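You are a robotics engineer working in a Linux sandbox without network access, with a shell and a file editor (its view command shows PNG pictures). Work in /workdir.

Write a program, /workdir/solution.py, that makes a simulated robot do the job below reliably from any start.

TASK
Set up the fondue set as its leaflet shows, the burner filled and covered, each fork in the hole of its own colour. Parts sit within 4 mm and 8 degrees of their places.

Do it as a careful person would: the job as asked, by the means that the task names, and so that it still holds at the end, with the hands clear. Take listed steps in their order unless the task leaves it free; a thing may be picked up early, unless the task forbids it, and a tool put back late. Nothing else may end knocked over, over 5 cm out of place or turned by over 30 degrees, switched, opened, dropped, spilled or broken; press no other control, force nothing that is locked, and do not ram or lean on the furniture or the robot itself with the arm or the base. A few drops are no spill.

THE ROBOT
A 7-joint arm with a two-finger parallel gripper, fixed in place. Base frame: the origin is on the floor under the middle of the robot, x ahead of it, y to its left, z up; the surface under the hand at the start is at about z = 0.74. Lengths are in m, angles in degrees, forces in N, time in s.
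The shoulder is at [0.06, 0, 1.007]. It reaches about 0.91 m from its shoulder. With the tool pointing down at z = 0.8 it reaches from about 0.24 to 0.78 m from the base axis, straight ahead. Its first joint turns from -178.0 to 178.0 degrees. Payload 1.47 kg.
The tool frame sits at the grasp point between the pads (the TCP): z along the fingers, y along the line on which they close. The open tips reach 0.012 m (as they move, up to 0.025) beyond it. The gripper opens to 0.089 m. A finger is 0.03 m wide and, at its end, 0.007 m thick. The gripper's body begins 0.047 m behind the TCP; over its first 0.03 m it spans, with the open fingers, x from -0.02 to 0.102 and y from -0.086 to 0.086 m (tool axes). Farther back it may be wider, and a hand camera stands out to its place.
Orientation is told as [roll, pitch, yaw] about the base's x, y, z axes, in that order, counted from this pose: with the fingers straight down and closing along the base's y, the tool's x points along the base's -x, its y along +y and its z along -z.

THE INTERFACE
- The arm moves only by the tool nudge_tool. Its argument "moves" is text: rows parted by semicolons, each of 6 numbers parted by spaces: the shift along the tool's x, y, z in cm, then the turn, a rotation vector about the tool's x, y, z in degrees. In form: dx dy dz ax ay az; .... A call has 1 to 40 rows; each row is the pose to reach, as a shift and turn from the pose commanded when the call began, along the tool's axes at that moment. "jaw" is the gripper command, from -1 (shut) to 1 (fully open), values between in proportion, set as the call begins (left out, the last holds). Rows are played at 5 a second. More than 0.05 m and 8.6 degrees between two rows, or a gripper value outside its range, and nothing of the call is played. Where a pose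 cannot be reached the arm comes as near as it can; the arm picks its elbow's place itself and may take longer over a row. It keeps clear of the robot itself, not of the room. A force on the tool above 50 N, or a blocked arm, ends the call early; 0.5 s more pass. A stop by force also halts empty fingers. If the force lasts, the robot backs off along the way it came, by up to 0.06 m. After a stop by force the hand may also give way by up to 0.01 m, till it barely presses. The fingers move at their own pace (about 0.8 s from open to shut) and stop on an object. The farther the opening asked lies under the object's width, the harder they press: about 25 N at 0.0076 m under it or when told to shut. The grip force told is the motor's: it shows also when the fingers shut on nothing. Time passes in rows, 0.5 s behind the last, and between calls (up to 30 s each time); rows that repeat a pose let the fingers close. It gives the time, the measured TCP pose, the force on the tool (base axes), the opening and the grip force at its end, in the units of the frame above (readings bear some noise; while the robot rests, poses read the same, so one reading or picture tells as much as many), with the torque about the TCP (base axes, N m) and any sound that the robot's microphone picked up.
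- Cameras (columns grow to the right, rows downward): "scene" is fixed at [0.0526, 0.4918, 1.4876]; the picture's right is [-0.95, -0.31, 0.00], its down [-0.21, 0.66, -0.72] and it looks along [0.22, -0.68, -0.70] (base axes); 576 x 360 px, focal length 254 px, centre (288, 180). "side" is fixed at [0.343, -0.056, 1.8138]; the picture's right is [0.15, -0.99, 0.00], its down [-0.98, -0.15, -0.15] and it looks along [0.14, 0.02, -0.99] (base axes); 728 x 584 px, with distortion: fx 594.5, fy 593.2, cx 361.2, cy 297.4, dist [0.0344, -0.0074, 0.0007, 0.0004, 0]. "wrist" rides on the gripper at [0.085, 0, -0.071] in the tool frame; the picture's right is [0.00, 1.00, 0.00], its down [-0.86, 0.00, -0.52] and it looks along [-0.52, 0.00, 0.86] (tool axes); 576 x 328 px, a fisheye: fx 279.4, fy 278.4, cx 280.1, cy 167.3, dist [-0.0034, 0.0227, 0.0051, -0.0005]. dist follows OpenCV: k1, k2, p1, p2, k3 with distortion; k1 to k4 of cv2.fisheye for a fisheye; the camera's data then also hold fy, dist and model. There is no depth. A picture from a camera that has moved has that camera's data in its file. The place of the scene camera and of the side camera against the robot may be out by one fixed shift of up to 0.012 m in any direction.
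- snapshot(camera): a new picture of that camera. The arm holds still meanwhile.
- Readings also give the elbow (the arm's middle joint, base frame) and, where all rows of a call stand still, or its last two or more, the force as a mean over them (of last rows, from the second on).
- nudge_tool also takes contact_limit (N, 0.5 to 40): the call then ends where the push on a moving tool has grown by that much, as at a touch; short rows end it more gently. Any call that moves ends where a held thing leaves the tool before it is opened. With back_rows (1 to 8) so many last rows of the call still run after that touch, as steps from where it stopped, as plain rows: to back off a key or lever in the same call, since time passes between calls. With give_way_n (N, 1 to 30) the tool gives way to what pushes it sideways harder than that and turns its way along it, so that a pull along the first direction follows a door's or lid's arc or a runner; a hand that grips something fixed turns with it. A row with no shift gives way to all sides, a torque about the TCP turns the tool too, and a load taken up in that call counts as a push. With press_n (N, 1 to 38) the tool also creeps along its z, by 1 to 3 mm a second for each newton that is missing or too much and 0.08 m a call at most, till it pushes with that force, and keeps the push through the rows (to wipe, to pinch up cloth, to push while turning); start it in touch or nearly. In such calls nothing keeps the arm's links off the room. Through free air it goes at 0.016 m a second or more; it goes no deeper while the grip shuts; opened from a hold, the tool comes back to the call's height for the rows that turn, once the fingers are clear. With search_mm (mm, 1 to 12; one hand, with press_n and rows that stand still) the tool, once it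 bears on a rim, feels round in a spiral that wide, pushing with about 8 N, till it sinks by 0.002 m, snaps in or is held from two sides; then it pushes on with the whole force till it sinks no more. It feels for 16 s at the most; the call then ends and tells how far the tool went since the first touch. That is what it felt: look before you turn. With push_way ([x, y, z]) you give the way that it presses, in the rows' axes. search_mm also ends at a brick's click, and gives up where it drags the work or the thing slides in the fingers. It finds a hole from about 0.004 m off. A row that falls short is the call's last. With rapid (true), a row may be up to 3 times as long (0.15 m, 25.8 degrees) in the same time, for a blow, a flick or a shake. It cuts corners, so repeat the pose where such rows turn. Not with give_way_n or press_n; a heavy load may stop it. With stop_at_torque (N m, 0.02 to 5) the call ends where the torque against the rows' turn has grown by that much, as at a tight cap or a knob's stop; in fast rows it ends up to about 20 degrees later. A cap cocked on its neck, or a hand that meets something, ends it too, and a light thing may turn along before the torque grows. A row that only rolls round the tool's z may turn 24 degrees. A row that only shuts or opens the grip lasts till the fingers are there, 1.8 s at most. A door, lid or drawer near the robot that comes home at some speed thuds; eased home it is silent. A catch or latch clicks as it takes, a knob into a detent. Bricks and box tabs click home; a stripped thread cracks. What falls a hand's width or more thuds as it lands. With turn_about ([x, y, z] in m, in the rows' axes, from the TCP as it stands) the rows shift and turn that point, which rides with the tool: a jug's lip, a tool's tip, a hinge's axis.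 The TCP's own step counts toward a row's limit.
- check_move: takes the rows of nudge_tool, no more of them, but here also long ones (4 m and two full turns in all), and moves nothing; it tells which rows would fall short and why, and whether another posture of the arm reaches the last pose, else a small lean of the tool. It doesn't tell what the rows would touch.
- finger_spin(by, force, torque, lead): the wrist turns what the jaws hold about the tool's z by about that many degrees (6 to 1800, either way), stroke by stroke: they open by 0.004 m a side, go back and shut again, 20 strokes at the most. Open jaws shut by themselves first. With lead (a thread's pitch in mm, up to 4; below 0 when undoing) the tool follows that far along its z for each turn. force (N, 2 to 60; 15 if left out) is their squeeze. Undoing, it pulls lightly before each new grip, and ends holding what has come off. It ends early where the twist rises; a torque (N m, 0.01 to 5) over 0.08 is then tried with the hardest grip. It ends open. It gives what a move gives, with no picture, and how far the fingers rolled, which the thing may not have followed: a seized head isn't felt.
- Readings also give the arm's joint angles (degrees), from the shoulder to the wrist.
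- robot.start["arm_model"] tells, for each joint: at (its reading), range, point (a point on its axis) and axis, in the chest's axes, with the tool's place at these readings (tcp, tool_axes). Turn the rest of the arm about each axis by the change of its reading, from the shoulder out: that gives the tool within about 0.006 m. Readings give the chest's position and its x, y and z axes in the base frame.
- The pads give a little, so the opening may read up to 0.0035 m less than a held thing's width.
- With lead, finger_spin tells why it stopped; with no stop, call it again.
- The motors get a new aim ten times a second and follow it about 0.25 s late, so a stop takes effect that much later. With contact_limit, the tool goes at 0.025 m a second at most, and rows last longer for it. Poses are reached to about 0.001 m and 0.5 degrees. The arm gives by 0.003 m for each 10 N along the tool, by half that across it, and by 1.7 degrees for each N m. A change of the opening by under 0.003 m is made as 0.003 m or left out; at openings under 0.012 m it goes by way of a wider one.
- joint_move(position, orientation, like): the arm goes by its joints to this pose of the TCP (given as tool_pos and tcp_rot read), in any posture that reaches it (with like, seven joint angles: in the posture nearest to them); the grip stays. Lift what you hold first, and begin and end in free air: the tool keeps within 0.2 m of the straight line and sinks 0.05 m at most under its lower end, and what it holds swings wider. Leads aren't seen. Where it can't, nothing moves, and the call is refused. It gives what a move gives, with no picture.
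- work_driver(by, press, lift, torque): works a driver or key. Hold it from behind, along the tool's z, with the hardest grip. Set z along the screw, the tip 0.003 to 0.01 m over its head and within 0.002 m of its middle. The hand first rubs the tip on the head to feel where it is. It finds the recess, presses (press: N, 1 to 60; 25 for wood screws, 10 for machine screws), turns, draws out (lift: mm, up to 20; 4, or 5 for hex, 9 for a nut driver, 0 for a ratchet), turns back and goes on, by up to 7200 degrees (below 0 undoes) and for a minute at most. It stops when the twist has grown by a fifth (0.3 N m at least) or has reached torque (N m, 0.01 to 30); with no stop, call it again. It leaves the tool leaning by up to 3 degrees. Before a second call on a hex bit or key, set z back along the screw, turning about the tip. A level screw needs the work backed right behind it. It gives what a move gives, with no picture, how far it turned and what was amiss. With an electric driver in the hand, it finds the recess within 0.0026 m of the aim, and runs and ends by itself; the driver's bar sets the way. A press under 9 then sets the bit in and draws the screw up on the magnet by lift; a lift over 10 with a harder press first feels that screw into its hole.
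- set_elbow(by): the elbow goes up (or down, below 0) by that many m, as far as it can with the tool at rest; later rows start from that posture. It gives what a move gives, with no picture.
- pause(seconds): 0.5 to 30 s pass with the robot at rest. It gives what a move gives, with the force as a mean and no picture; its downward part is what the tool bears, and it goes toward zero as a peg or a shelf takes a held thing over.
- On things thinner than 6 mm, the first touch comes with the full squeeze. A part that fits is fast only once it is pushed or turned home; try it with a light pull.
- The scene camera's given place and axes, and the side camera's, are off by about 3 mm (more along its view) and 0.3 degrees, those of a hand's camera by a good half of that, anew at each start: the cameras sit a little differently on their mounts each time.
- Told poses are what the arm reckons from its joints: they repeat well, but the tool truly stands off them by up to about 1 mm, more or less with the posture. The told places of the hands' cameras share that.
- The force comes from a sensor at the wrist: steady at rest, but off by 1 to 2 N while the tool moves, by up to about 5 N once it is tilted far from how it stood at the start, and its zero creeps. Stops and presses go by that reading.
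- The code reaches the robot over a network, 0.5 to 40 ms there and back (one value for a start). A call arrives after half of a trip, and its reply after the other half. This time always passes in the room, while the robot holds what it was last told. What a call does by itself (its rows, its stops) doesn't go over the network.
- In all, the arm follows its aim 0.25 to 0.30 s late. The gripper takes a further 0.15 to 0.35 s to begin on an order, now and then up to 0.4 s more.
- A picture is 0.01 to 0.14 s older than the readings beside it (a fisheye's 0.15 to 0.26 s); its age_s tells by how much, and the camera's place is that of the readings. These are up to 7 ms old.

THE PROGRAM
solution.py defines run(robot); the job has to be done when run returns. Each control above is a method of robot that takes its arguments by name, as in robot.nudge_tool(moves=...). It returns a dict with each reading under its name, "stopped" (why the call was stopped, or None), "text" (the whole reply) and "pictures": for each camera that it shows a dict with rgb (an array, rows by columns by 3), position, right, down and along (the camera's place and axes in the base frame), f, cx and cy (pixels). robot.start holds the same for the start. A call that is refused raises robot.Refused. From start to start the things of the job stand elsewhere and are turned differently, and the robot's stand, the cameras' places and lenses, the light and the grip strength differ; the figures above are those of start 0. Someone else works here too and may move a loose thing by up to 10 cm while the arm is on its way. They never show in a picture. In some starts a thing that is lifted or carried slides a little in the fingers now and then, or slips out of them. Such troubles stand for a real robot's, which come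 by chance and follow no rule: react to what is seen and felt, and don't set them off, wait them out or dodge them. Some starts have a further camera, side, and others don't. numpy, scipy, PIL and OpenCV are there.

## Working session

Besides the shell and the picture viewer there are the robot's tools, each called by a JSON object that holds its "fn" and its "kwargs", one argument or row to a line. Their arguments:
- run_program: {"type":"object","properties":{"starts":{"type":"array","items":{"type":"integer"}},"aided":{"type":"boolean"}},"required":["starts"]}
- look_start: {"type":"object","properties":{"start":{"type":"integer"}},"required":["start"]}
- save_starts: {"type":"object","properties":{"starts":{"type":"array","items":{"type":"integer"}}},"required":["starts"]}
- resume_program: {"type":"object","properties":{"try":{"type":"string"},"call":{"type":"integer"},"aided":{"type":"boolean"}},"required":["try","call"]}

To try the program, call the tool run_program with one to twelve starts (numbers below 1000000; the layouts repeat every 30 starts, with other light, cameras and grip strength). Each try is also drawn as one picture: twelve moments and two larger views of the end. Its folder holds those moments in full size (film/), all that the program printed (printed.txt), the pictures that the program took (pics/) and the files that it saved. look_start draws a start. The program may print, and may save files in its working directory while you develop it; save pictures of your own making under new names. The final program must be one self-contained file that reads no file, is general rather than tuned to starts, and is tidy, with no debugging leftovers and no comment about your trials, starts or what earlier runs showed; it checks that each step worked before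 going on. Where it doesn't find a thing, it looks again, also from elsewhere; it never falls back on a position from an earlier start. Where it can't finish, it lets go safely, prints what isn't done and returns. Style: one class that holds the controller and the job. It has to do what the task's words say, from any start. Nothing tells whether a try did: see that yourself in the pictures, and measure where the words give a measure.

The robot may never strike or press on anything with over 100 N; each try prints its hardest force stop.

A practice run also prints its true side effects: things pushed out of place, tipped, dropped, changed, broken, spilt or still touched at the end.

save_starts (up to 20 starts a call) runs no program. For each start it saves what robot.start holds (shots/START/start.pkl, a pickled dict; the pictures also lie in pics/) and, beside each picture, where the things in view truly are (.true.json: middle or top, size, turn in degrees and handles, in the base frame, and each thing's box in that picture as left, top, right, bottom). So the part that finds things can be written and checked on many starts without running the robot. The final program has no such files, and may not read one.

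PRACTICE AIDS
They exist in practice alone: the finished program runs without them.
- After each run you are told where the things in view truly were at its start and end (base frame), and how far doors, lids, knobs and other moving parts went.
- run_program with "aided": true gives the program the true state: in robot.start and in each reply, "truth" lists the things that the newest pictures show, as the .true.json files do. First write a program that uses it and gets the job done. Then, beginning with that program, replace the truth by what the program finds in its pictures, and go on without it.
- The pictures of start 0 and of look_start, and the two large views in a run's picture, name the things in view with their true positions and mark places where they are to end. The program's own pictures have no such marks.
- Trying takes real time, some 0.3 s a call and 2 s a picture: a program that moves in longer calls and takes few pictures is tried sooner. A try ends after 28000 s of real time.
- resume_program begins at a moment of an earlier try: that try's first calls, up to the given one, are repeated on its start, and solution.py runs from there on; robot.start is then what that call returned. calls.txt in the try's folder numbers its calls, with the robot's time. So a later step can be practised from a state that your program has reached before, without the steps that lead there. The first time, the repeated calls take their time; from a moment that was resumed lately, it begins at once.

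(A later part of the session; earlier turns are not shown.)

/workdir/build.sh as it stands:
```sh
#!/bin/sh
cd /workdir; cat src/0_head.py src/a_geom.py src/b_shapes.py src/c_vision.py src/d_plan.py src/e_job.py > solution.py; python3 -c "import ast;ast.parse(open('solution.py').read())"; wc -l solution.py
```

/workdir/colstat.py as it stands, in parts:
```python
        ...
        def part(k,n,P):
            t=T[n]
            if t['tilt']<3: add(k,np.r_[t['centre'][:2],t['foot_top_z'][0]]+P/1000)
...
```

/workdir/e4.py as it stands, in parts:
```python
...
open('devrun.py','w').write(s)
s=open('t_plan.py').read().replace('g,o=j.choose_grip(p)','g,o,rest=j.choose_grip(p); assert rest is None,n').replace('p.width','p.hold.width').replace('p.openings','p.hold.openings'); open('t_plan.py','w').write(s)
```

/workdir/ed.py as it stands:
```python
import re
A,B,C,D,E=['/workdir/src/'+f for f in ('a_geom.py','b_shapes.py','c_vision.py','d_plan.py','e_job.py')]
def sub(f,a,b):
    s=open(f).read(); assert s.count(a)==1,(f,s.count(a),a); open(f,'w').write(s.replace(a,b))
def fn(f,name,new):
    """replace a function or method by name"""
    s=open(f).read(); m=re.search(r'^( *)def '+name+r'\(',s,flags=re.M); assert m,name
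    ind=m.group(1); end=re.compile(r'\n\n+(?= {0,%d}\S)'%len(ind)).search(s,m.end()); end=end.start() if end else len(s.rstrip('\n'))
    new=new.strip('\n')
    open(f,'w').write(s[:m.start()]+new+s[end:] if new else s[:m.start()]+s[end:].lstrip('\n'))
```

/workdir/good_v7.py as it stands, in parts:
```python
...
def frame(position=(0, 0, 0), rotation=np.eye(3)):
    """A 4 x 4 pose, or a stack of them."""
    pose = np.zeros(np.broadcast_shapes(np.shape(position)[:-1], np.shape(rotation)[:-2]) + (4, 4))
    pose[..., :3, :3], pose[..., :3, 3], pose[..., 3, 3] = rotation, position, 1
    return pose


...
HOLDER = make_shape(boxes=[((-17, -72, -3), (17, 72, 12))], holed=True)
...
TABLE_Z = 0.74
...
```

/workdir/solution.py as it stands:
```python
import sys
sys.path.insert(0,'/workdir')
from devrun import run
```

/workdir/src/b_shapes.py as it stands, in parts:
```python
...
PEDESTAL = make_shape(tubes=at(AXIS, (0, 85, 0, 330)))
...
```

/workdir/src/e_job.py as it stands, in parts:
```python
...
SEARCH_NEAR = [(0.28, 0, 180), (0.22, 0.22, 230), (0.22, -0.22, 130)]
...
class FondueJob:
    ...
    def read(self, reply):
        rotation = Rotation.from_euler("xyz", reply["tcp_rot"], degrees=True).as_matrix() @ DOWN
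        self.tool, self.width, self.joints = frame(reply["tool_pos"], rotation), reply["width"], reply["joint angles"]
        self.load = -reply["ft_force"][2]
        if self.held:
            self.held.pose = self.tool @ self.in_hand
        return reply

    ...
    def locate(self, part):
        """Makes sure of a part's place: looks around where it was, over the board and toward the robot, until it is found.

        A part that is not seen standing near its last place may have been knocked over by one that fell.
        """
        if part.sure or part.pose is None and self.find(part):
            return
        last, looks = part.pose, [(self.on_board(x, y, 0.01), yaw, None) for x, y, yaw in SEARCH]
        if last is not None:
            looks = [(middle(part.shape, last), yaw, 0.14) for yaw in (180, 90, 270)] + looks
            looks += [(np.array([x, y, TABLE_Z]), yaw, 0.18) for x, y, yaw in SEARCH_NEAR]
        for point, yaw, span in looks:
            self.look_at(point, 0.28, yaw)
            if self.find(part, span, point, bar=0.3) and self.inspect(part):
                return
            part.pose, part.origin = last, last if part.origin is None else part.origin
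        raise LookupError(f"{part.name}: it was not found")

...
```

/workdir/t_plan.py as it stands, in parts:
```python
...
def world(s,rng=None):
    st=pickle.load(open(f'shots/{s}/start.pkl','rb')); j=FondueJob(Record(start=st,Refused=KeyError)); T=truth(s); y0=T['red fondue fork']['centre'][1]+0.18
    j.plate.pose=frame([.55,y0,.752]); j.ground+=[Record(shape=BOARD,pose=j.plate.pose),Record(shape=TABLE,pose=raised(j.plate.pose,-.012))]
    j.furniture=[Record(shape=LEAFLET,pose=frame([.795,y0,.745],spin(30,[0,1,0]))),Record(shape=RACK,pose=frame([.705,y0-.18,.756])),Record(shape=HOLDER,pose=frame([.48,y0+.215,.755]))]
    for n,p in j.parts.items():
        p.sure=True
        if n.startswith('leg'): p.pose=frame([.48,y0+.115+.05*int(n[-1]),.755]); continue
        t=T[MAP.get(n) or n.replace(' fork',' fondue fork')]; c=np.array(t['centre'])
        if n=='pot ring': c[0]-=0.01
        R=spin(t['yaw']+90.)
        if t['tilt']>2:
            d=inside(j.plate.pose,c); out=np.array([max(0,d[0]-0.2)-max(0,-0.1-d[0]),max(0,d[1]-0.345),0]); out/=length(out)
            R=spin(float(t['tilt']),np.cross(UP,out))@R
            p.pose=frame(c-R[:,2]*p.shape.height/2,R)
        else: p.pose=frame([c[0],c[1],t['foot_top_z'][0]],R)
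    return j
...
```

{"fn": "resume_program", "kwargs": {
  "try": "runs/053_start128",
  "call": 144,
  "aided": true
}}

```text
start 128: the program ran to its end; ended at 1070 s after 365 calls; force stops 0; side effects: none; picture: runs/058_start128/film.png
truly, at the start (base frame, m): burner cup middle [0.655, -0.204, 0.764], turned -38.0 degrees; fuel gel insert middle [0.462, -0.053, 0.767], turned -61.0 degrees; brass burner collar middle [0.58, -0.04, 0.764], turned -90.0 degrees; snuffer middle [0.763, -0.209, 0.764], turned -39.0 degrees; iron leg middle [0.48, 0.375, 0.805], turned -90.0 degrees; iron leg middle [0.48, 0.325, 0.805], turned -90.0 degrees; iron leg middle [0.48, 0.275, 0.805], turned -90.0 degrees; iron pot ring middle [0.59, 0.31, 0.758], turned -90.0 degrees; fondue pot middle [0.595, 0.486, 0.783], turned -179.0 degrees; fork ring middle [0.704, 0.22, 0.765], turned -90.0 degrees; red fondue fork middle [0.73, -0.07, 0.821], turned -90.0 degrees; yellow fondue fork middle [0.68, -0.115, 0.821], turned -90.0 degrees; green fondue fork middle [0.68, -0.025, 0.821], turned -90.0 degrees; blue fondue fork middle [0.73, -0.115, 0.821], turned -90.0 degrees; white fondue fork middle [0.68, -0.07, 0.821], turned -90.0 degrees; purple fondue fork middle [0.73, -0.025, 0.821], turned -90.0 degrees
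truly, at the end (base frame, m): brass burner collar middle [0.549, 0.109, 0.79], turned -105.0 degrees; snuffer middle [0.55, 0.11, 0.809], turned -9.0 degrees; iron leg middle [0.516, 0.17, 0.812], turned -114.0 degrees; iron leg middle [0.516, 0.049, 0.812], turned 89.0 degrees; iron leg middle [0.62, 0.109, 0.812], turned 30.0 degrees; iron pot ring middle [0.595, 0.306, 0.758], turned -94.0 degrees; fondue pot middle [0.595, 0.486, 0.782], turned -179.0 degrees; fork ring middle [0.704, 0.22, 0.765], turned -90.0 degrees; red fondue fork middle [0.73, -0.07, 0.821], turned -90.0 degrees; yellow fondue fork middle [0.68, -0.115, 0.821], turned -90.0 degrees; green fondue fork middle [0.68, -0.025, 0.821], turned -90.0 degrees; blue fondue fork middle [0.73, -0.115, 0.821], turned -90.0 degrees; white fondue fork middle [0.68, -0.07, 0.821], turned -90.0 degrees; purple fondue fork middle [0.73, -0.025, 0.821], turned -90.0 degrees; fondue stand foot middle [0.55, 0.109, 0.762], turned -90.0 degrees; fondue parts board middle [0.605, 0.109, 0.782], turned -90.0 degrees
leg 2: the fingers met something
The fondue set is set up.
worst 1.4 burner cup?; fuel gel?
calls 363 pics 93 t 1069.4 cpu 262 MB 434
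```

```bash
cd /workdir && grep -av "^   #" runs/058_start128/events.txt | cut -c1-170 | head -150; grep -a "stopp\|short\|REFUSED" runs/058_start128/events.txt | cut -c1-220
```

```text
set_up leg 1 ...
approach leg 1 ...
 find leg 1 [523.3 361.5 762.7] l86 h-104 ERR [ 0.3 -1.5  1.7] tilt 90 yaw -15 True 0.63 0.56 0.62 0.29 0.24 0.22 0.03 0.03 0.05 2.4s
 find leg 2 [535.1 311.9 811.6] l20 h-0 ERR [ 12.1 -51.1  50.6] tilt 90 yaw -15 True 0.31 0.43 0.42 0.45 0.23 0.2 0.8s
 find leg 3 [477.3 365.8 805. ] l16 h-1 ERR [-1.7  2.8 -1. ] tilt 14 yaw -15 True 0.3 0.72 0.72 0.46 0.21 0.07 0.72 0.9s
 look_around leg 1 [523.3 361.5 762.7] l86 h-104 ERR [ 0.3 -1.5  1.7] tilt 90 yaw -15  e0.55 e0.65 1.8s
 find leg 2 [535.1 311.9 811.6] l20 h-0 ERR [ 12.1 -51.1  50.6] tilt 90 yaw -15 False 0.19 0.03 0.25 0.13 0.08 0.06 0.8s
 look_around leg 1 [523.3 361.5 762.7] l86 h-104 ERR [ 0.3 -1.5  1.7] tilt 90 yaw -15  e0.10 e0.62 e0.50 e0.76 0.9s
 look_around leg 1 [523.3 361.5 762.7] l86 h-104 ERR [ 0.3 -1.5  1.7] tilt 90 yaw -15  e0.12 e0.82 e0.61 e0.33 e0.75 e0.56 0.1s
 find leg 1 [522.9 361.8 761.2] l91 h75 ERR [-0.1 -1.2  0.2] tilt 90 yaw -15 True 0.68 0.68 0.05 0.68 0.06 0.67 0.68 0.07 0.02 4.7s
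 inspect leg 1 [522.9 361.8 761.2] l91 h75 ERR [-0.1 -1.2  0.2] tilt 90 yaw -15   7.9s
 choose_grip leg 1 [522.9 361.8 761.2] l91 h-105 ERR [-0.1 -1.2  0.2] tilt 90 yaw -15 pitch 70 open 27  0.3s
 look_around leg 1 [522.7 362.6 761.2] l91 h-105 ERR [-0.3 -0.4  0.2] tilt 90 yaw -15  e0.60 e0.70 0.68 e0.31 e0.56 e0.56 e0.72 0.2s
 find leg 3 [478.2 363.6 805.9] l14 h-1 ERR [-0.8  0.6 -0.1] tilt 14 yaw -15 True 0.18 0.21 0.15 0.66 0.45 0.6s
 look_around leg 1 [522.7 362.5 761.2] l91 h-105 ERR [-0.3 -0.5  0.2] tilt 90 yaw -15  e0.56 0.9s
 approach leg 1 [522.7 362.5 761.2] l91 h-105 ERR [-0.3 -0.5  0.2] tilt 90 yaw -15   12.0s
 feel  left 0.3  0.0s
shove leg 1 ...
 feel  left 26.7  0.0s
 shove leg 1 [522.7 362.5 761.2] l91 h-105 ERR [-0.3 -0.5  0.2] tilt 90 yaw -15   0.0s
approach leg 1 ...
 find leg 1 [522.4 361.8 759.6] l90 h72 ERR [-0.6 -0.2 -0.4] tilt 90 yaw -18 True 0.65 0.35 0.6 0.25 0.11 0.23 0.63 0.12 0.16 2.3s
 look_around leg 1 [522.4 361.8 759.6] l90 h72 ERR [-0.6 -0.2 -0.4] tilt 90 yaw -18  e0.75 e0.55 e0.66 0.1s
 look_around leg 1 [522.4 361.8 759.6] l90 h72 ERR [-0.6 -0.2 -0.4] tilt 90 yaw -18  e0.76 e0.47 e0.69 0.1s
 look_around leg 1 [522.4 361.8 759.6] l90 h72 ERR [-0.6 -0.2 -0.4] tilt 90 yaw -18  e0.68 e0.57 e0.36 e0.55 0.1s
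 find leg 1 [522.9 361.8 760.2] l90 h73 ERR [-0.1 -0.2  0.2] tilt 90 yaw -18 True 0.66 0.66 0.68 0.67 0.17 0.3 0.67 0.02 0.16 5.2s
 inspect leg 1 [522.9 361.8 760.2] l90 h73 ERR [-0.1 -0.2  0.2] tilt 90 yaw -18   5.9s
 choose_grip leg 1 [522.9 361.8 760.2] l90 h-107 ERR [-0.1 -0.2  0.2] tilt 90 yaw -18 pitch 70 open 27  0.3s
 look_around leg 1 [523.  362.4 760.2] l90 h-107 ERR [0.  0.4 0.2] tilt 90 yaw -18  e0.68 e0.70 0.69 e0.82 e0.51 e0.70 0.2s
 look_around leg 1 [522.8 362.4 760.2] l90 h-107 ERR [-0.2  0.4  0.2] tilt 90 yaw -18  e0.67 e0.70 0.69 e0.65 e0.54 0.2s
 approach leg 1 [522.8 362.4 760.2] l90 h-107 ERR [-0.2  0.4  0.2] tilt 90 yaw -18   9.4s
 feel  left 0.2  0.0s
shove leg 1 ...
 feel  left 23.0  0.0s
 shove leg 1 [522.8 362.4 760.2] l90 h-107 ERR [-0.2  0.4  0.2] tilt 90 yaw -18   0.0s
approach leg 1 ...
 find leg 1 [522.3 362.2 759.6] l90 h64 ERR [-0.7 -0.8 -0.4] tilt 90 yaw -26 True 0.58 0.49 0.23 0.56 0.12 0.57 0.48 0.11 0.17 2.5s
 look_around leg 1 [522.3 362.2 759.6] l90 h64 ERR [-0.7 -0.8 -0.4] tilt 90 yaw -26  e0.66 e0.40 e0.62 0.1s
 look_around leg 1 [522.3 362.2 759.6] l90 h64 ERR [-0.7 -0.8 -0.4] tilt 90 yaw -26  e0.84 e0.34 e0.66 e0.75 0.1s
 look_around leg 1 [522.3 362.2 759.6] l90 h64 ERR [-0.7 -0.8 -0.4] tilt 90 yaw -26  e0.66 e0.35 e0.70 e0.36 e0.56 0.1s
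 find leg 1 [522.1 362.  759.6] l90 h-116 ERR [-0.9 -1.  -0.4] tilt 90 yaw -26 True 0.61 0.61 0.61 0.21 0.61 0.2 0.6 0.04 0.14 5.2s
 inspect leg 1 [522.1 362.  759.6] l90 h-116 ERR [-0.9 -1.  -0.4] tilt 90 yaw -26   5.9s
 choose_grip leg 1 [522.1 362.  759.6] l90 h-116 ERR [-0.9 -1.  -0.4] tilt 90 yaw -26 pitch 90 open 27  0.4s
 look_around leg 1 [522.  361.  759.6] l90 h-116 ERR [-1.  -2.  -0.4] tilt 90 yaw -26  e0.53 e0.61 0.6 e0.53 e0.28 e0.67 e0.54 e0.53 0.2s
 look_around leg 1 [522.6 361.2 759.6] l90 h-117 ERR [-0.4 -1.8 -0.4] tilt 90 yaw -26  e0.54 e0.66 0.59 e0.28 e0.66 e0.16 e0.38 e0.49 0.2s
 approach leg 1 [522.6 361.2 759.6] l90 h-117 ERR [-0.4 -1.8 -0.4] tilt 90 yaw -26   9.5s
 feel  left 0.9  0.0s
shove leg 1 ...
 feel  left 20.8  0.0s
 shove leg 1 [522.6 361.2 759.6] l90 h-117 ERR [-0.4 -1.8 -0.4] tilt 90 yaw -26   0.0s
approach leg 1 ...
 find leg 1 [528.  360.1 759.6] l90 h64 ERR [-1.   0.1 -0.4] tilt 90 yaw -26 True 0.27 0.6 0.58 0.18 0.36 0.28 0.58 0.11 0.17 2.2s
 find pot ring [586.5 306.5 756.6] l0 h-4 ERR [-8.5  0.5 -1.4] tilt 0 yaw -94 True 0.66 0.67 0.67 0.8s
 look_around leg 1 [528.  360.1 759.6] l90 h64 ERR [-1.   0.1 -0.4] tilt 90 yaw -26  e0.60 0.8s
 look_around leg 1 [528.  360.1 759.6] l90 h64 ERR [-1.   0.1 -0.4] tilt 90 yaw -26  e0.85 e0.28 e0.64 e0.75 0.1s
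 look_around leg 1 [528.  360.1 759.6] l90 h64 ERR [-1.   0.1 -0.4] tilt 90 yaw -26  e0.74 e0.33 e0.62 e0.38 e0.57 0.1s
 find leg 1 [528.4 359.9 760.6] l90 h-116 ERR [-0.6 -0.1  0.6] tilt 90 yaw -26 True 0.64 0.64 0.64 0.68 0.21 0.31 0.64 0.04 0.14 4.3s
 inspect leg 1 [528.4 359.9 760.6] l90 h-116 ERR [-0.6 -0.1  0.6] tilt 90 yaw -26   5.7s
 choose_grip leg 1 [528.4 359.9 760.6] l90 h-116 ERR [-0.6 -0.1  0.6] tilt 90 yaw -26 pitch 70 open 27  0.3s
 look_around leg 1 [528.9 360.5 760.6] l90 h-116 ERR [-0.1  0.5  0.6] tilt 90 yaw -26  e0.66 e0.71 0.7 e0.73 e0.63 e0.66 0.2s
 look_around leg 1 [528.6 360.5 760.6] l90 h-116 ERR [-0.4  0.5  0.6] tilt 90 yaw -26  e0.63 e0.69 0.67 e0.59 e0.59 0.2s
 approach leg 1 [528.6 360.5 760.6] l90 h-116 ERR [-0.4  0.5  0.6] tilt 90 yaw -26   8.9s
 feel  left 0.2  0.0s
shove leg 1 ...
 feel  left 0.8  0.0s
 shove leg 1 [528.6 360.5 760.6] l90 h-116 ERR [-0.4  0.5  0.6] tilt 90 yaw -26   0.0s
approach leg 1 ...
 find leg 1 [520.7 362.6 759.6] l90 h-105 ERR [-0.3 -0.4 -0.4] tilt 90 yaw -15 True 0.17 0.7 0.52 0.7 0.28 0.43 0.67 0.14 0.19 2.1s
 look_around leg 1 [520.7 362.6 759.6] l90 h-105 ERR [-0.3 -0.4 -0.4] tilt 90 yaw -15  e0.73 e0.59 e0.66 0.1s
 look_around leg 1 [520.7 362.6 759.6] l90 h-105 ERR [-0.3 -0.4 -0.4] tilt 90 yaw -15  e0.78 e0.25 e0.63 e0.76 0.1s
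 look_around leg 1 [520.7 362.6 759.6] l90 h-105 ERR [-0.3 -0.4 -0.4] tilt 90 yaw -15  e0.55 e0.36 e0.43 e0.52 0.1s
 find leg 1 [521.1 362.7 759.9] l90 h-105 ERR [ 0.1 -0.3 -0.1] tilt 90 yaw -15 True 0.66 0.66 0.68 0.68 0.18 0.27 0.66 0.03 0.14 4.6s
 inspect leg 1 [521.1 362.7 759.9] l90 h-105 ERR [ 0.1 -0.3 -0.1] tilt 90 yaw -15   5.2s
 choose_grip leg 1 [521.1 362.7 759.9] l90 h-105 ERR [ 0.1 -0.3 -0.1] tilt 90 yaw -15 pitch 70 open 23  0.2s
 look_around leg 1 [521.4 363.3 759.9] l90 h-105 ERR [ 0.4  0.3 -0.1] tilt 90 yaw -15  e0.71 e0.75 0.74 e0.78 e0.60 e0.70 0.2s
 look_around leg 1 [521.3 363.4 759.9] l90 h-105 ERR [ 0.3  0.4 -0.1] tilt 90 yaw -15  e0.73 e0.74 0.73 e0.44 e0.61 0.2s
 approach leg 1 [521.3 363.4 759.9] l90 h-105 ERR [ 0.3  0.4 -0.1] tilt 90 yaw -15   8.2s
 feel  left 0.5  0.0s
pick leg 1 ...
 pick leg 1 [521.3 363.4 775.7] l90 h-105 ERR [ 0.3  0.4 15.7] tilt 90 yaw -15   0.0s
place leg 1 ...
 gauge leg 1 [620.3 110.5 839.7] l0 h-105 ERR [ 0.3  0.5 -0.3] tilt 1 yaw 30 in hand [67.6  0.3 49. ] e0.65 [-0.1  0.3  0.8]0 q0.65 0.2s
 feel  left 7.1  0.0s
 place leg 1 [619.5 108.9 812.2] l0 h-105 ERR [ -0.5  -1.1 -27.8] tilt 1 yaw 30   0.4s
 centre leg 1 [619.5 108.9 812.2] l0 h-105 ERR [ -0.5  -1.1 -27.8] tilt 1 yaw 30   0.0s
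let_go  ...
 let_go    0.0s
 check leg 1 [619.3 108.2 812.1] l0 h-105 ERR [-0.7 -0.8  0.1] tilt 0 yaw 30  0.45 e0.47 0.1s
 set_up leg 1 [619.3 108.2 812.1] l0 h-105 ERR [-0.7 -0.8  0.1] tilt 0 yaw 30   48.7s
set_up leg 2 ...
approach leg 2 ...
 find leg 2 [535.1 311.9 811.6] l20 h-0 ERR [ 56.1 -52.1   5.6] tilt 13 yaw -15 False 0.23 0.14 0.17 0.23 0.12 2.6s
 find leg 2 [521.3 363.2 760.4] l90 h75 ERR [ 42.3  -0.8 -45.6] tilt 13 yaw -15 True 0.6 0.6 0.21 0.62 0.2 0.16 0.15 0.15 0.01 6.8s
 look_around leg 2 [521.3 363.2 760.4] l90 h75 ERR [ 42.3  -0.8 -45.6] tilt 13 yaw -15  e0.64 e0.67 e0.63 e0.63 0.1s
 look_around leg 2 [521.3 363.2 760.4] l90 h75 ERR [ 42.3  -0.8 -45.6] tilt 13 yaw -15  e0.80 e0.28 e0.64 e0.73 0.1s
 look_around leg 2 [521.3 363.2 760.4] l90 h75 ERR [ 42.3  -0.8 -45.6] tilt 13 yaw -15  e0.58 e0.38 e0.41 e0.51 0.1s
 find leg 2 [521.3 363.1 760.4] l90 h75 ERR [ 42.3  -0.9 -45.6] tilt 13 yaw -15 True 0.18 0.2 0.23 0.16 0.22 0.16 0.39 0.05 0.02 6.1s
 inspect leg 2 [521.3 363.1 760.4] l90 h75 ERR [ 42.3  -0.9 -45.6] tilt 13 yaw -15   6.7s
 choose_grip leg 2 [521.3 363.1 760.4] l90 h-105 ERR [ 42.3  -0.9 -45.6] tilt 13 yaw -15 pitch 70 open 23  0.2s
 find leg 2 [521.3 363.1 760.4] l90 h-105 ERR [ 42.3  -0.9 -45.6] tilt 13 yaw -15 False 0.24 0.24 0.27 0.22 0.27 0.17 0.0 0.18 0.0 1.9s
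 look_around leg 2 [521.3 363.1 760.4] l90 h-105 ERR [ 42.3  -0.9 -45.6] tilt 13 yaw -15  e0.68 e0.57 e0.69 1.9s
 find leg 2 [583.9 257.2 768.6] l90 h-175 ERR [ 104.9 -106.8  -37.4] tilt 13 yaw -15 True 0.17 0.19 0.28 0.09 0.2 0.21 0.01 0.12 0.0 2.7s
 look_around leg 2 [583.9 257.2 768.6] l90 h-175 ERR [ 104.9 -106.8  -37.4] tilt 13 yaw -15  e0.46 e0.65 e0.62 e0.54 0.1s
 look_around leg 2 [583.9 257.2 768.6] l90 h-175 ERR [ 104.9 -106.8  -37.4] tilt 13 yaw -15  e0.57 e0.51 e0.73 0.1s
 look_around leg 2 [583.9 257.2 768.6] l90 h-175 ERR [ 104.9 -106.8  -37.4] tilt 13 yaw -15  e0.70 e0.35 e0.70 e0.63 e0.73 0.1s
 find leg 2 [583.9 257.2 768.6] l90 h-175 ERR [ 104.9 -106.8  -37.4] tilt 13 yaw -15 False 0.18 0.16 0.16 0.17 0.04 0.2 0.16 0.13 0.01 5.6s
 inspect leg 2 [583.9 257.2 768.6] l90 h-175 ERR [ 104.9 -106.8  -37.4] tilt 13 yaw -15   6.4s
 find leg 2 [521.3 363.1 760.4] l90 h-105 ERR [ 42.3  -0.9 -45.6] tilt 13 yaw -15 False 0.18 0.22 0.17 0.18 0.18 0.2 0.0 0.11 0.01 6.6s
 find leg 2 [521.3 363.1 760.4] l90 h-105 ERR [ 42.3  -0.9 -45.6] tilt 13 yaw -15 False 0.18 0.22 0.18 0.18 0.18 0.17 0.0 0.1 0.01 6.7s
 find leg 2 [521.3 363.1 760.4] l90 h-105 ERR [ 42.3  -0.9 -45.6] tilt 13 yaw -15 False 0.27 0.02 0.02 0.2 0.17 0.13 0.1 0.01 10.6s
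 find leg 2 [ 481.  -324.2  747.6] l90 h93 ERR [-139.  -433.2  -64.4] tilt 0 yaw 30 True 0.27 0.28 0.03 0.25 0.05 0.21 0.1 0.03 11.3s
 look_around leg 2 [ 481.  -324.2  747.6] l90 h93 ERR [-139.  -433.2  -64.4] tilt 0 yaw 30   0.1s
 look_around leg 2 [ 481.  -324.2  747.6] l90 h93 ERR [-139.  -433.2  -64.4] tilt 0 yaw 30   0.1s
 look_around leg 2 [ 481.  -324.2  747.6] l90 h93 ERR [-139.  -433.2  -64.4] tilt 0 yaw 30   0.1s
 find leg 2 [ 481.  -324.2  747.6] l90 h93 ERR [-139.  -433.2  -64.4] tilt 0 yaw 30 False 0.2 0.21 0.25 0.21 0.24 0.08 0.15 0.12 0.04 6.7s
 inspect leg 2 [ 481.  -324.2  747.6] l90 h93 ERR [-139.  -433.2  -64.4] tilt 0 yaw 30   7.3s
 find leg 2 [566.6 456.4 864.4] l0 h0 ERR [87.6 92.4 58.4] tilt 13 yaw -15 True 0.29 0.31 0.03 0.06 0.23 0.21 0.04 0.05 10.8s
 look_around leg 2 [566.6 456.4 864.4] l0 h0 ERR [87.6 92.4 58.4] tilt 13 yaw -15  e0.59 0.1s
 look_around leg 2 [566.6 456.4 864.4] l0 h0 ERR [87.6 92.4 58.4] tilt 13 yaw -15  e0.58 e0.43 e0.60 0.1s
 look_around leg 2 [566.6 456.4 864.4] l0 h0 ERR [87.6 92.4 58.4] tilt 13 yaw -15  e0.57 e0.56 0.1s
 find leg 2 [566.6 456.4 864.4] l0 h0 ERR [87.6 92.4 58.4] tilt 13 yaw -15 False 0.15 0.14 0.15 0.19 0.03 0.12 0.14 0.09 0.25 6.5s
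 inspect leg 2 [566.6 456.4 864.4] l0 h0 ERR [87.6 92.4 58.4] tilt 13 yaw -15   8.1s
 find leg 2 [ 525.2 -360.7  747.6] l90 h0 ERR [ -94.8 -469.7  -64.4] tilt 0 yaw 30 True 0.22 0.17 0.17 0.17 0.19 0.23 0.21 0.11 12.0s
 look_around leg 2 [ 525.2 -360.7  747.6] l90 h0 ERR [ -94.8 -469.7  -64.4] tilt 0 yaw 30   0.1s
 look_around leg 2 [ 525.2 -360.7  747.6] l90 h0 ERR [ -94.8 -469.7  -64.4] tilt 0 yaw 30   0.1s
 look_around leg 2 [ 525.2 -360.7  747.6] l90 h0 ERR [ -94.8 -469.7  -64.4] tilt 0 yaw 30   0.1s
 find leg 2 [ 525.2 -360.7  747.6] l90 h0 ERR [ -94.8 -469.7  -64.4] tilt 0 yaw 30 False 0.24 0.16 0.14 0.15 0.24 0.11 0.23 0.26 0.25 6.3s
 inspect leg 2 [ 525.2 -360.7  747.6] l90 h0 ERR [ -94.8 -469.7  -64.4] tilt 0 yaw 30   7.1s
 find leg 2 [594.3 131.8 795.6] l46 h-14 ERR [-25.7  22.8 -16.4] tilt 0 yaw 30 True 0.23 0.18 0.18 0.3 0.2 0.21 0.27 0.23 11.6s
 look_around leg 2 [594.3 131.8 795.6] l46 h-14 ERR [-25.7  22.8 -16.4] tilt 0 yaw 30  e0.57 e0.61 0.1s
 look_around leg 2 [594.3 131.8 795.6] l46 h-14 ERR [-25.7  22.8 -16.4] tilt 0 yaw 30  e0.36 e0.70 e0.67 0.1s
 look_around leg 2 [594.3 131.8 795.6] l46 h-14 ERR [-25.7  22.8 -16.4] tilt 0 yaw 30  e0.75 0.1s
 find leg 2 [594.3 131.8 795.6] l46 h-14 ERR [-25.7  22.8 -16.4] tilt 0 yaw 30 False 0.13 0.28 0.15 0.09 0.13 0.19 0.17 0.07 0.05 7.3s
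 inspect leg 2 [594.3 131.8 795.6] l46 h-14 ERR [-25.7  22.8 -16.4] tilt 0 yaw 30   8.0s
 find leg 2 [ 526.9 -275.9  754.3] l78 h-174 ERR [ -93.1 -384.9  -57.7] tilt 0 yaw 30 True 0.31 0.16 0.2 0.12 0.19 0.15 0.08 0.05 12.9s
 look_around leg 2 [ 526.9 -275.9  754.3] l78 h-174 ERR [ -93.1 -384.9  -57.7] tilt 0 yaw 30   0.1s
 look_around leg 2 [ 526.9 -275.9  754.3] l78 h-174 ERR [ -93.1 -384.9  -57.7] tilt 0 yaw 30   0.1s
 look_around leg 2 [ 526.9 -275.9  754.3] l78 h-174 ERR [ -93.1 -384.9  -57.7] tilt 0 yaw 30   0.1s
 find leg 2 [ 526.9 -275.9  754.3] l78 h-174 ERR [ -93.1 -384.9  -57.7] tilt 0 yaw 30 False 0.14 0.17 0.13 0.1 0.08 0.24 0.21 0.08 0.08 8.1s
 inspect leg 2 [ 526.9 -275.9  754.3] l78 h-174 ERR [ -93.1 -384.9  -57.7] tilt 0 yaw 30   8.8s
 find leg 2 [ 474.5 -309.7  747.6] l90 h90 ERR [-145.5 -418.7  -64.4] tilt 0 yaw 30 True 0.15 0.2 0.24 0.2 0.15 0.16 0.07 0.04 12.5s
 look_around leg 2 [ 474.5 -309.7  747.6] l90 h90 ERR [-145.5 -418.7  -64.4] tilt 0 yaw 30   0.1s
 look_around leg 2 [ 474.5 -309.7  747.6] l90 h90 ERR [-145.5 -418.7  -64.4] tilt 0 yaw 30   0.1s
 look_around leg 2 [ 474.5 -309.7  747.6] l90 h90 ERR [-145.5 -418.7  -64.4] tilt 0 yaw 30   0.1s
 find leg 2 [ 474.5 -309.7  747.6] l90 h90 ERR [-145.5 -418.7  -64.4] tilt 0 yaw 30 False 0.2 0.24 0.16 0.14 0.13 0.2 0.2 0.08 0.05 6.0s
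 inspect leg 2 [ 474.5 -309.7  747.6] l90 h90 ERR [-145.5 -418.7  -64.4] tilt 0 yaw 30   6.5s
 find leg 2 [542.3 317.3 798.9] l13 h2 ERR [ 63.3 -46.7  -7.1] tilt 13 yaw -15 True 0.28 0.28 0.28 0.32 0.21 0.3 0.0 0.38 0.06 7.5s
 look_around leg 2 [542.3 317.3 798.9] l13 h2 ERR [ 63.3 -46.7  -7.1] tilt 13 yaw -15  e0.59 e0.69 e0.69 0.1s
 look_around leg 2 [542.3 317.3 798.9] l13 h2 ERR [ 63.3 -46.7  -7.1] tilt 13 yaw -15  e0.83 e0.35 e0.71 0.1s
 look_around leg 2 [542.3 317.3 798.9] l13 h2 ERR [ 63.3 -46.7  -7.1] tilt 13 yaw -15  e0.40 e0.53 e0.54 e0.53 0.1s
   #22 t300 nudge 35 {'contact_limit': 4} [539.6 393.1 791.9] [-0.1 20.7 74.8] w27.0 F [-0.4 -0.3  0.1] J3 5 J7 153 stopped in row 10: the force on the tool changed by as much as was asked; the commanded pose now lies on
   #46 t346 nudge 35 {'contact_limit': 4} [544.1 390.1 791.3] [ 0.1 20.2 72.7] w27.0 F [-0.3 -0.5  0.1] J3 4 J7 154 stopped in row 14: the force on the tool changed by as much as was asked; the commanded pose now lies on
   #69 t390 nudge 35 {'contact_limit': 4} [544.9 374.3 790.4] [  -0.4    0.3 -116.5] w27.0 F [-0.8 -0.3  0.7] J3 32 J7 -10 stopped in row 16: the force on the tool changed by as much as was asked; the commanded pose now 
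   #127 t502 nudge 25 {'contact_limit': 4} [614.8  86.9 842.1] [  0.  -70.5  75.4] w16.3 F [-1.3 -1.3  0.5] J3 12 J7 38 stopped in row 21: the force on the tool changed by as much as was asked; the commanded pose now lie
   #320 t1007 nudge 25 {'contact_limit': 4} [508.   24.9 836.8] [   0.4   55.4 -104.3] w16.3 F [-0.4 -1.4  0.1] J3 83 J7 -58 stopped in row 20: the force on the tool changed by as much as was asked; the commanded pose no
   #345 t1048 nudge 24 {'contact_limit': 4} [515.2 169.7 854.9] [ -0.1  -0.3 135.2] w16.7 F [ 0.2 -1.  -1.4] J3 69 J7 89 stopped in row 13: the force on the tool changed by as much as was asked; the commanded pose now li
   #357 t1063 nudge 24 {'contact_limit': 4} [515.2 169.4 846.3] [  0.   -0.5 119.9] w16.7 F [-0.1 -1.3  0.5] J3 64 J7 102 stopped in row 22: the force on the tool changed by as much as was asked; the commanded pose now l
```

View /workdir/runs/058_start128/film.png

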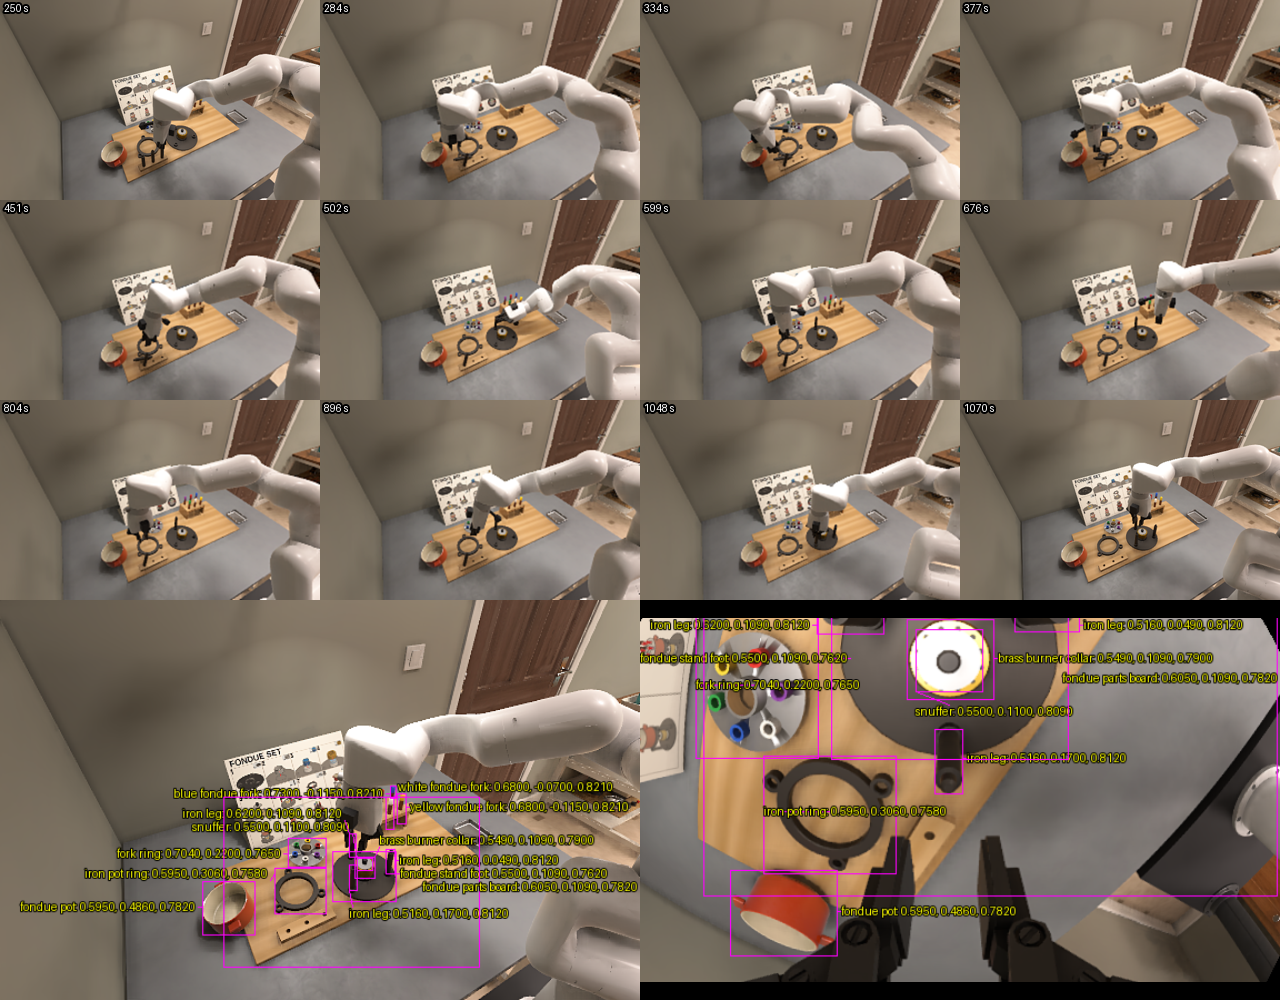

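```bash
cd /workdir && grep -av "^   #" runs/058_start128/events.txt | tail -n +151 | grep -av "look_around" | cut -c1-170 | head -60; grep -a "^   #" runs/058_start128/events.txt | awk -F'#' '{n=$2+0; if(n>=296&&n<=322)print}' | cut -c1-150
```

```text
 find leg 2 [542.3 317.3 798.9] l13 h2 ERR [ 63.3 -46.7  -7.1] tilt 13 yaw -15 False 0.12 0.18 0.18 0.2 0.12 0.18 0.07 0.09 0.11 6.6s
 inspect leg 2 [542.3 317.3 798.9] l13 h2 ERR [ 63.3 -46.7  -7.1] tilt 13 yaw -15   7.2s
 find leg 2 [134.4 166.2 747.6] l90 h121 ERR [-0.6  0.2 -0.4] tilt 90 yaw -149 True 0.12 0.37 0.35 0.15 0.44 0.37 0.0 0.09 0.12 8.2s
 find leg 2 [134.6 164.9 747.6] l90 h120 ERR [-0.4 -1.1 -0.4] tilt 90 yaw -149 True 0.46 0.54 0.12 0.37 0.4 0.55 0.53 0.09 0.02 6.7s
 inspect leg 2 [134.6 164.9 747.6] l90 h120 ERR [-0.4 -1.1 -0.4] tilt 90 yaw -149   7.1s
 choose_grip leg 2 [134.6 164.9 747.6] l90 h-60 ERR [-0.4 -1.1 -0.4] tilt 90 yaw -149 pitch 55 open 37  0.2s
 approach leg 2 [135.5 164.4 747.6] l90 h-60 ERR [ 0.5 -1.6 -0.4] tilt 90 yaw -149   201.7s
 feel  left 3.0  0.0s
recover leg 2 ...
 recover leg 2 [135.5 164.4 747.6] l90 h-60 ERR [ 0.5 -1.6 -0.4] tilt 90 yaw -149   0.0s
approach leg 2 ...
 find leg 2 [135.1 164.5 747.6] l90 h-60 ERR [ 0.1 -1.5 -0.4] tilt 90 yaw -149 True 0.39 0.43 0.45 0.43 0.42 0.35 0.45 0.0 0.0 2.0s
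 find leg 2 [134.9 165.6 748.6] l89 h121 ERR [-0.1 -0.4  0.6] tilt 90 yaw -149 True 0.57 0.56 0.58 0.39 0.39 0.59 0.56 0.0 0.02 4.4s
 inspect leg 2 [134.9 165.6 748.6] l89 h121 ERR [-0.1 -0.4  0.6] tilt 90 yaw -149   4.9s
 choose_grip leg 2 [134.9 165.6 748.6] l89 h-59 ERR [-0.1 -0.4  0.6] tilt 90 yaw -149 pitch 55 open 37  0.1s
 approach leg 2 [134.5 166.7 748.6] l89 h-59 ERR [-0.5  0.7  0.6] tilt 90 yaw -149   7.7s
 feel  left 1.1  0.0s
pick leg 2 ...
 pick leg 2 [134.9 167.2 766.1] l90 h-60 ERR [-0.1  1.2 18.1] tilt 90 yaw -149   0.0s
place leg 2 ...
 gauge leg 2 [514.8  49.6 841.7] l0 h-105 ERR [-0.2 -0.4  1.7] tilt 1 yaw 89 in hand [-46.7   0.1  61. ] e0.67 [0.8 0.1 0.1]0 q0.67 0.2s
 feel  left 8.8  0.0s
 place leg 2 [515.3  48.6 814.2] l0 h-105 ERR [  0.3  -1.4 -25.8] tilt 1 yaw 89   0.4s
 centre leg 2 [515.3  48.6 814.2] l0 h-105 ERR [  0.3  -1.4 -25.8] tilt 1 yaw 89   0.0s
let_go  ...
 let_go    0.0s
 check leg 2 [515.2  48.7 812.1] l0 h-105 ERR [-0.8 -0.3  0.1] tilt 0 yaw 89  0.61 e0.63 0.1s
 set_up leg 2 [515.2  48.7 812.1] l0 h-105 ERR [-0.8 -0.3  0.1] tilt 0 yaw 89   210.0s
set_up leg 3 ...
approach leg 3 ...
 choose_grip leg 3 [478.2 363.6 805.9] l14 h85 ERR [-0.8 -0.4 -0.1] tilt 13 yaw -15 pitch 0 open 37  0.9s
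 approach leg 3 [478.2 362.7 804.2] l13 h85 ERR [-0.8 -1.3 -1.8] tilt 13 yaw -15   1.8s
 feel  left 1.5  0.0s
pick leg 3 ...
 pick leg 3 [478.5 362.1 819.3] l13 h85 ERR [-0.5 -1.9 13.3] tilt 13 yaw -15   0.0s
place leg 3 ...
 gauge leg 3 [513.9 169.5 841.2] l0 h30 ERR [-2.1 -0.5 -1.8] tilt 0 yaw -69 in hand [ 0.3  0.3 85.7] e0.59 [ 0.3  0.3 -1. ]0 q0.59 0.2s
 feel  left 14.4  0.0s
 gauge leg 3 [469.3 208.  854.3] l0 h0 ERR [-1.7  1.  -1.7] tilt 1 yaw -99 in hand [ 0.2  0.4 85.6] e0.60 [ 0.   0.1 -0.1]0 q0.60 e0.64 [-0.1  0.1 -0.1]0 q0.64 0.7s
 feel  left 5.9  0.0s
 place leg 3 [514.4 169.5 811.2] l0 h-15 ERR [ 43.4 -37.5 -44.8] tilt 1 yaw -99   1.1s
 centre leg 3 [514.4 169.5 811.2] l0 h-15 ERR [ 43.4 -37.5 -44.8] tilt 1 yaw -99   0.0s
let_go  ...
 let_go    0.0s
 check leg 3 [515.4 168.8 812.1] l0 h-15 ERR [-0.6 -1.2  0.1] tilt 0 yaw -114  0.64 e0.65 0.1s
 set_up leg 3 [515.4 168.8 812.1] l0 h-15 ERR [-0.6 -1.2  0.1] tilt 0 yaw -114   3.0s
   #296 snap
   #297 t969 nudge 2  [160.1 179.4 878.9] [   0.   -15.1 -149.5] w36.9 F [ 0.4 -0.8  0.2] J3 137 J7 49 
   #298 t970 nudge 2  [160.1 179.4 878.8] [  -0.1  -15.1 -149.6] w36.9 F [ 0.3 -0.8  0.2] J3 137 J7 49 
   #299 snap
   #300 t973 nudge 10  [130.3 193.8 878.7] [  0.  -15.  -79.5] w36.9 F [ 0.4 -0.8  0.2] J3 137 J7 6 
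   #301 t974 nudge 2  [130.3 193.8 878.7] [  0.  -15.  -79.5] w36.9 F [ 0.5 -0.9  0.1] J3 137 J7 6 
   #302 snap
   #303 t980 nudge 6  [122.5 185.8 853.7] [ -0.1 -34.4 -59.1] w36.9 F [ 0.7 -0.7  0.2] J3 133 J7 -6 
   #304 t981 nudge 2  [122.5 185.6 853.7] [ -0.1 -34.3 -59.1] w36.9 F [ 0.8 -0.9  0.6] J3 133 J7 -6 
   #305 snap
   #306 t983 nudge 6  [122.6 185.7 793.7] [ -0.1 -34.4 -59.2] w36.9 F [ 0.5 -0.9  0.4] J3 124 J7 -8 
   #307 t984 nudge 2  [122.6 185.6 793.9] [ -0.1 -34.3 -59.2] w36.9 F [ 0.6 -0.8  0.5] J3 125 J7 -8 
   #308 snap
   #309 t985 nudge 1  [123.3 186.7 794.3] [ -0.1 -34.3 -59.2] w36.9 F [ 0.5 -0.8  0.2] J3 124 J7 -8 
   #310 t990 nudge 23 {'contact_limit': 4} [122.6 187.1 772.5] [ -0.1 -34.3 -59.2] w36.9 F [ 0.8 -0.7  0.3] J3 122 J7 -11 
   #311 t992 nudge 3 {'jaw': -1.0} [122.7 187.2 772.4] [  0.  -34.3 -59.7] w16.3 F [ 0.8 -0.3  0.3] J3 122 J7 -11 
   #312 t994 nudge 3  [123.  187.4 788.9] [  0.3 -34.5 -59.9] w16.3 F [ 0.5 -0.8 -1.2] J3 123 J7 -8 
   #313 t994 nudge 1  [122.3 186.8 800.8] [  0.2 -34.5 -59.8] w16.3 F [ 0.4 -0.6 -1.2] J3 126 J7 -7 
   #314 t999 nudge 18  [508.8  27.6 876.4] [   0.2   55.1 -104.9] w16.3 F [-0.4 -1.1 -1.4] J3 89 J7 -53 
   #315 t999 nudge 1  [508.7  26.9 864.6] [   0.2   55.1 -104.8] w16.3 F [-0.4 -1.1 -1.5] J3 87 J7 -54 
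   #316 t1000 nudge 2  [508.5  27.1 864.8] [   0.2   55.  -104.8] w16.3 F [-0.4 -1.3 -1.2] J3 87 J7 -54 
   #317 snap
   #318 t1001 nudge 1  [508.2  26.3 863.4] [   0.1   55.  -104.9] w16.3 F [-0.6 -1.2 -1.4] J3 87 J7 -55 
   #319 t1003 nudge 3  [508.9  25.3 852.9] [   0.2   55.  -104.8] w16.3 F [-0.5 -1.3 -1.3] J3 85 J7 -56 
   #320 t1007 nudge 25 {'contact_limit': 4} [508.   24.9 836.8] [   0.4   55.4 -104.3] w16.3 F [-0.4 -1.4  0.1] J3 83 J7 -58 stopped in row 20: the fo
   #321 t1008 nudge 1  [508.9  25.9 837.1] [   0.1   55.4 -104.9] w16.3 F [-1.2 -1.5 -0.2] J3 83 J7 -58 
   #322 t1009 nudge 3 {'jaw': -0.398} [508.9  25.9 837.1] [   0.1   55.3 -105. ] w27.0 F [-0.4 -1.5  0.1] J3 83 J7 -58 
```

```bash
cd /workdir && python3 - <<'E'
import glob,re,numpy as np
for f in sorted(glob.glob('runs/*/events.txt'))[-45:]:
    j=[float(m) for m in re.findall(r'J3 (-?\d+)',open(f,errors='ignore').read())]
    if len(j)>150: print(f[5:18],len(j),min(j),max(j),end=' | ')
E
grep -a "^   #" runs/058_start128/events.txt | grep -a J3 | sed 's/.*#\([0-9]*\) .*J3 \(-*[0-9]*\).*/\1:\2/' | awk 'NR%6==0' | tr '\n' ' '
```

```text
025_start34/e 193 0.0 42.0 | 025_start35/e 374 -13.0 35.0 | 025_start36/e 196 2.0 32.0 | 025_start39/e 362 2.0 60.0 | 026_start30/e 425 -21.0 27.0 | 026_start31/e 208 1.0 42.0 | 026_start32/e 409 1.0 49.0 | 026_start34/e 356 -1.0 43.0 | 026_start36/e 365 -9.0 32.0 | 026_start41/e 402 -8.0 32.0 | 027_start46/e 355 -4.0 44.0 | 028_start66/e 155 -59.0 102.0 | 028_start67/e 152 -11.0 140.0 | 030_start70/e 422 -53.0 65.0 | 030_start71/e 282 -40.0 79.0 | 030_start72/e 388 -49.0 98.0 | 030_start73/e 340 -40.0 123.0 | 031_start46/e 292 -2.0 78.0 | 031_start49/e 321 -0.0 149.0 | 031_start50/e 338 -20.0 38.0 | 031_start54/e 473 -1.0 89.0 | 031_start55/e 402 -30.0 49.0 |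 031_start57/e 270 -0.0 150.0 | 042_start104/ 254 -14.0 26.0 | 042_start108/ 230 0.0 52.0 | 058_start128/ 270 -12.0 160.0 | 8:29 17:5 24:4 32:25 41:4 48:3 56:22 65:33 72:25 81:29 89:-2 96:22 105:30 113:-1 120:-1 127:12 134:14 142:10 151:18 159:50 167:18 176:13 184:-12 193:31 202:49 210:10 219:38 228:62 236:15 245:26 254:46 263:54 272:136 281:131 289:121 297:137 306:124 313:126 320:83 327:99 335:73 341:76 349:74 356:67 362:78 
```

```bash
cd /workdir && python3 - <<'E'
from ed import *
sub(E,'''            looks += [(np.array([x, y, TABLE_Z]), yaw, 0.18) for x, y, yaw in SEARCH_NEAR]
''','''            looks += [(np.array([x, y, TABLE_Z]), yaw, 0.18) for x, y, yaw in SEARCH_NEAR]
            part.since = self.shots
''')
s=open('t_plan.py').read()
s=s.replace("Record(shape=HOLDER,pose=frame([.48,y0+.215,.755]))]","Record(shape=HOLDER,pose=frame([.48,y0+.215,.755])),Record(shape=PEDESTAL,pose=frame([.06,0,.74]))]")
open('t_plan.py','w').write(s)
E
./build.sh; awk 'length>125' solution.py; diff good_v7.py solution.py; cat lib.py | head -20; nproc
```

```text
1558 solution.py
323a324
> PEDESTAL = make_shape(tubes=at(AXIS, (0, 85, 0, 330)))
952a954,956
> # Where to look after that, between the board and the robot: x and y in the base frame, and the hand's yaw.
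> SEARCH_NEAR = [(0.28, 0, 180), (0.22, 0.22, 230), (0.22, -0.22, 130)]
> 
1153a1158
>         self.furniture.append(Record(shape=PEDESTAL, pose=frame([*self.arm.pivots[0, :2], TABLE_Z])))
1157,1158c1162,1163
<     def guesses(self, part, span):
<         """Poses in which a part could rest: around its last place or, without a span, anywhere near the board."""
---
>     def guesses(self, part, span, centre):
>         """Poses in which a part could rest: within a span of a centre or, without a span, anywhere near the board."""
1160c1165
<         centre = middle(shape, part.pose) if span else self.on_board(0.03, 0)
---
>         centre = centre if span else self.on_board(0.03, 0)
1181c1186
<     def find(self, part, span=None, bar=FOUND):
---
>     def find(self, part, span=None, centre=None, bar=FOUND):
1185c1190
<         found = search(part.shape, self.guesses(part, span), views, others, count)
---
>         found = search(part.shape, self.guesses(part, span, centre), views, others, count)
1204c1209
<         return self.find(part, 0.04)
---
>         return self.find(part, 0.04, middle(part.shape, part.pose))
1207c1212,1215
<         """Makes sure of a part's place: looks around where it was, then all over the board, until it is found."""
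---
>         """Makes sure of a part's place: looks around where it was, over the board and toward the robot, until it is found.
> 
>         A part that is not seen standing near its last place may have been knocked over by one that fell.
>         """
1212a1221,1222
>             looks += [(np.array([x, y, TABLE_Z]), yaw, 0.18) for x, y, yaw in SEARCH_NEAR]
>             part.since = self.shots
1215c1225
<             if self.find(part, span, bar=0.3) and self.inspect(part):
---
>             if self.find(part, span, point, bar=0.3) and self.inspect(part):
1217c1227
<             part.pose = last
---
>             part.pose, part.origin = last, last if part.origin is None else part.origin
1232c1242
<                     part.sure = self.find(part, 0.12) and part.origin is None
---
>                     part.sure = self.find(part, 0.12, middle(part.shape, part.pose)) and part.origin is None
import glob as _g, json, pickle, os, sys, time
for _f in sorted(_g.glob('/workdir/src/*.py')): exec(compile(open(_f).read(),_f,'exec'))
import glob, geo
np.set_printoptions(precision=4,suppress=True,linewidth=170)
CAM=frame([0.085,0,-0.071],Rotation.from_matrix(np.array([[0,1,0],[-0.8554,0,-0.5180],[-0.5180,0,0.8554]]).T).as_matrix())
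def load_view(p,width=0.089,mount=np.eye(4)):
    pic=geo.load(p)
    told=frame(pic['position'],Rotation.from_matrix(np.array([pic['right'],pic['down'],pic['along']]).T).as_matrix())
    v=make_view(pic,told@np.linalg.inv(CAM),width,frame(CAM[:3,3]@CAM[:3,:3])@mount); v.rgb=pic['rgb']; v.name=os.path.basename(p)[:3]; return v
def truth(s):
    T={}
    for f in glob.glob(f'/workdir/shots/{s%30}/pics/*.true.json'):
        for t in json.load(open(f))['things']:
            n=t['name']
            if n=='iron leg': n+='%.2f'%t['centre'][1]
            T.setdefault(n,t)
    return T
def overlay(v,items,k=2,gain=1.2,box=None,others=(),spots=False,skin=False):
    im=cv2.resize((255*(v.rgb[:,:,::-1]/255.)**(1/gain)).astype(np.uint8),None,fx=k,fy=k,interpolation=cv2.INTER_CUBIC)
    al=[]
2
```

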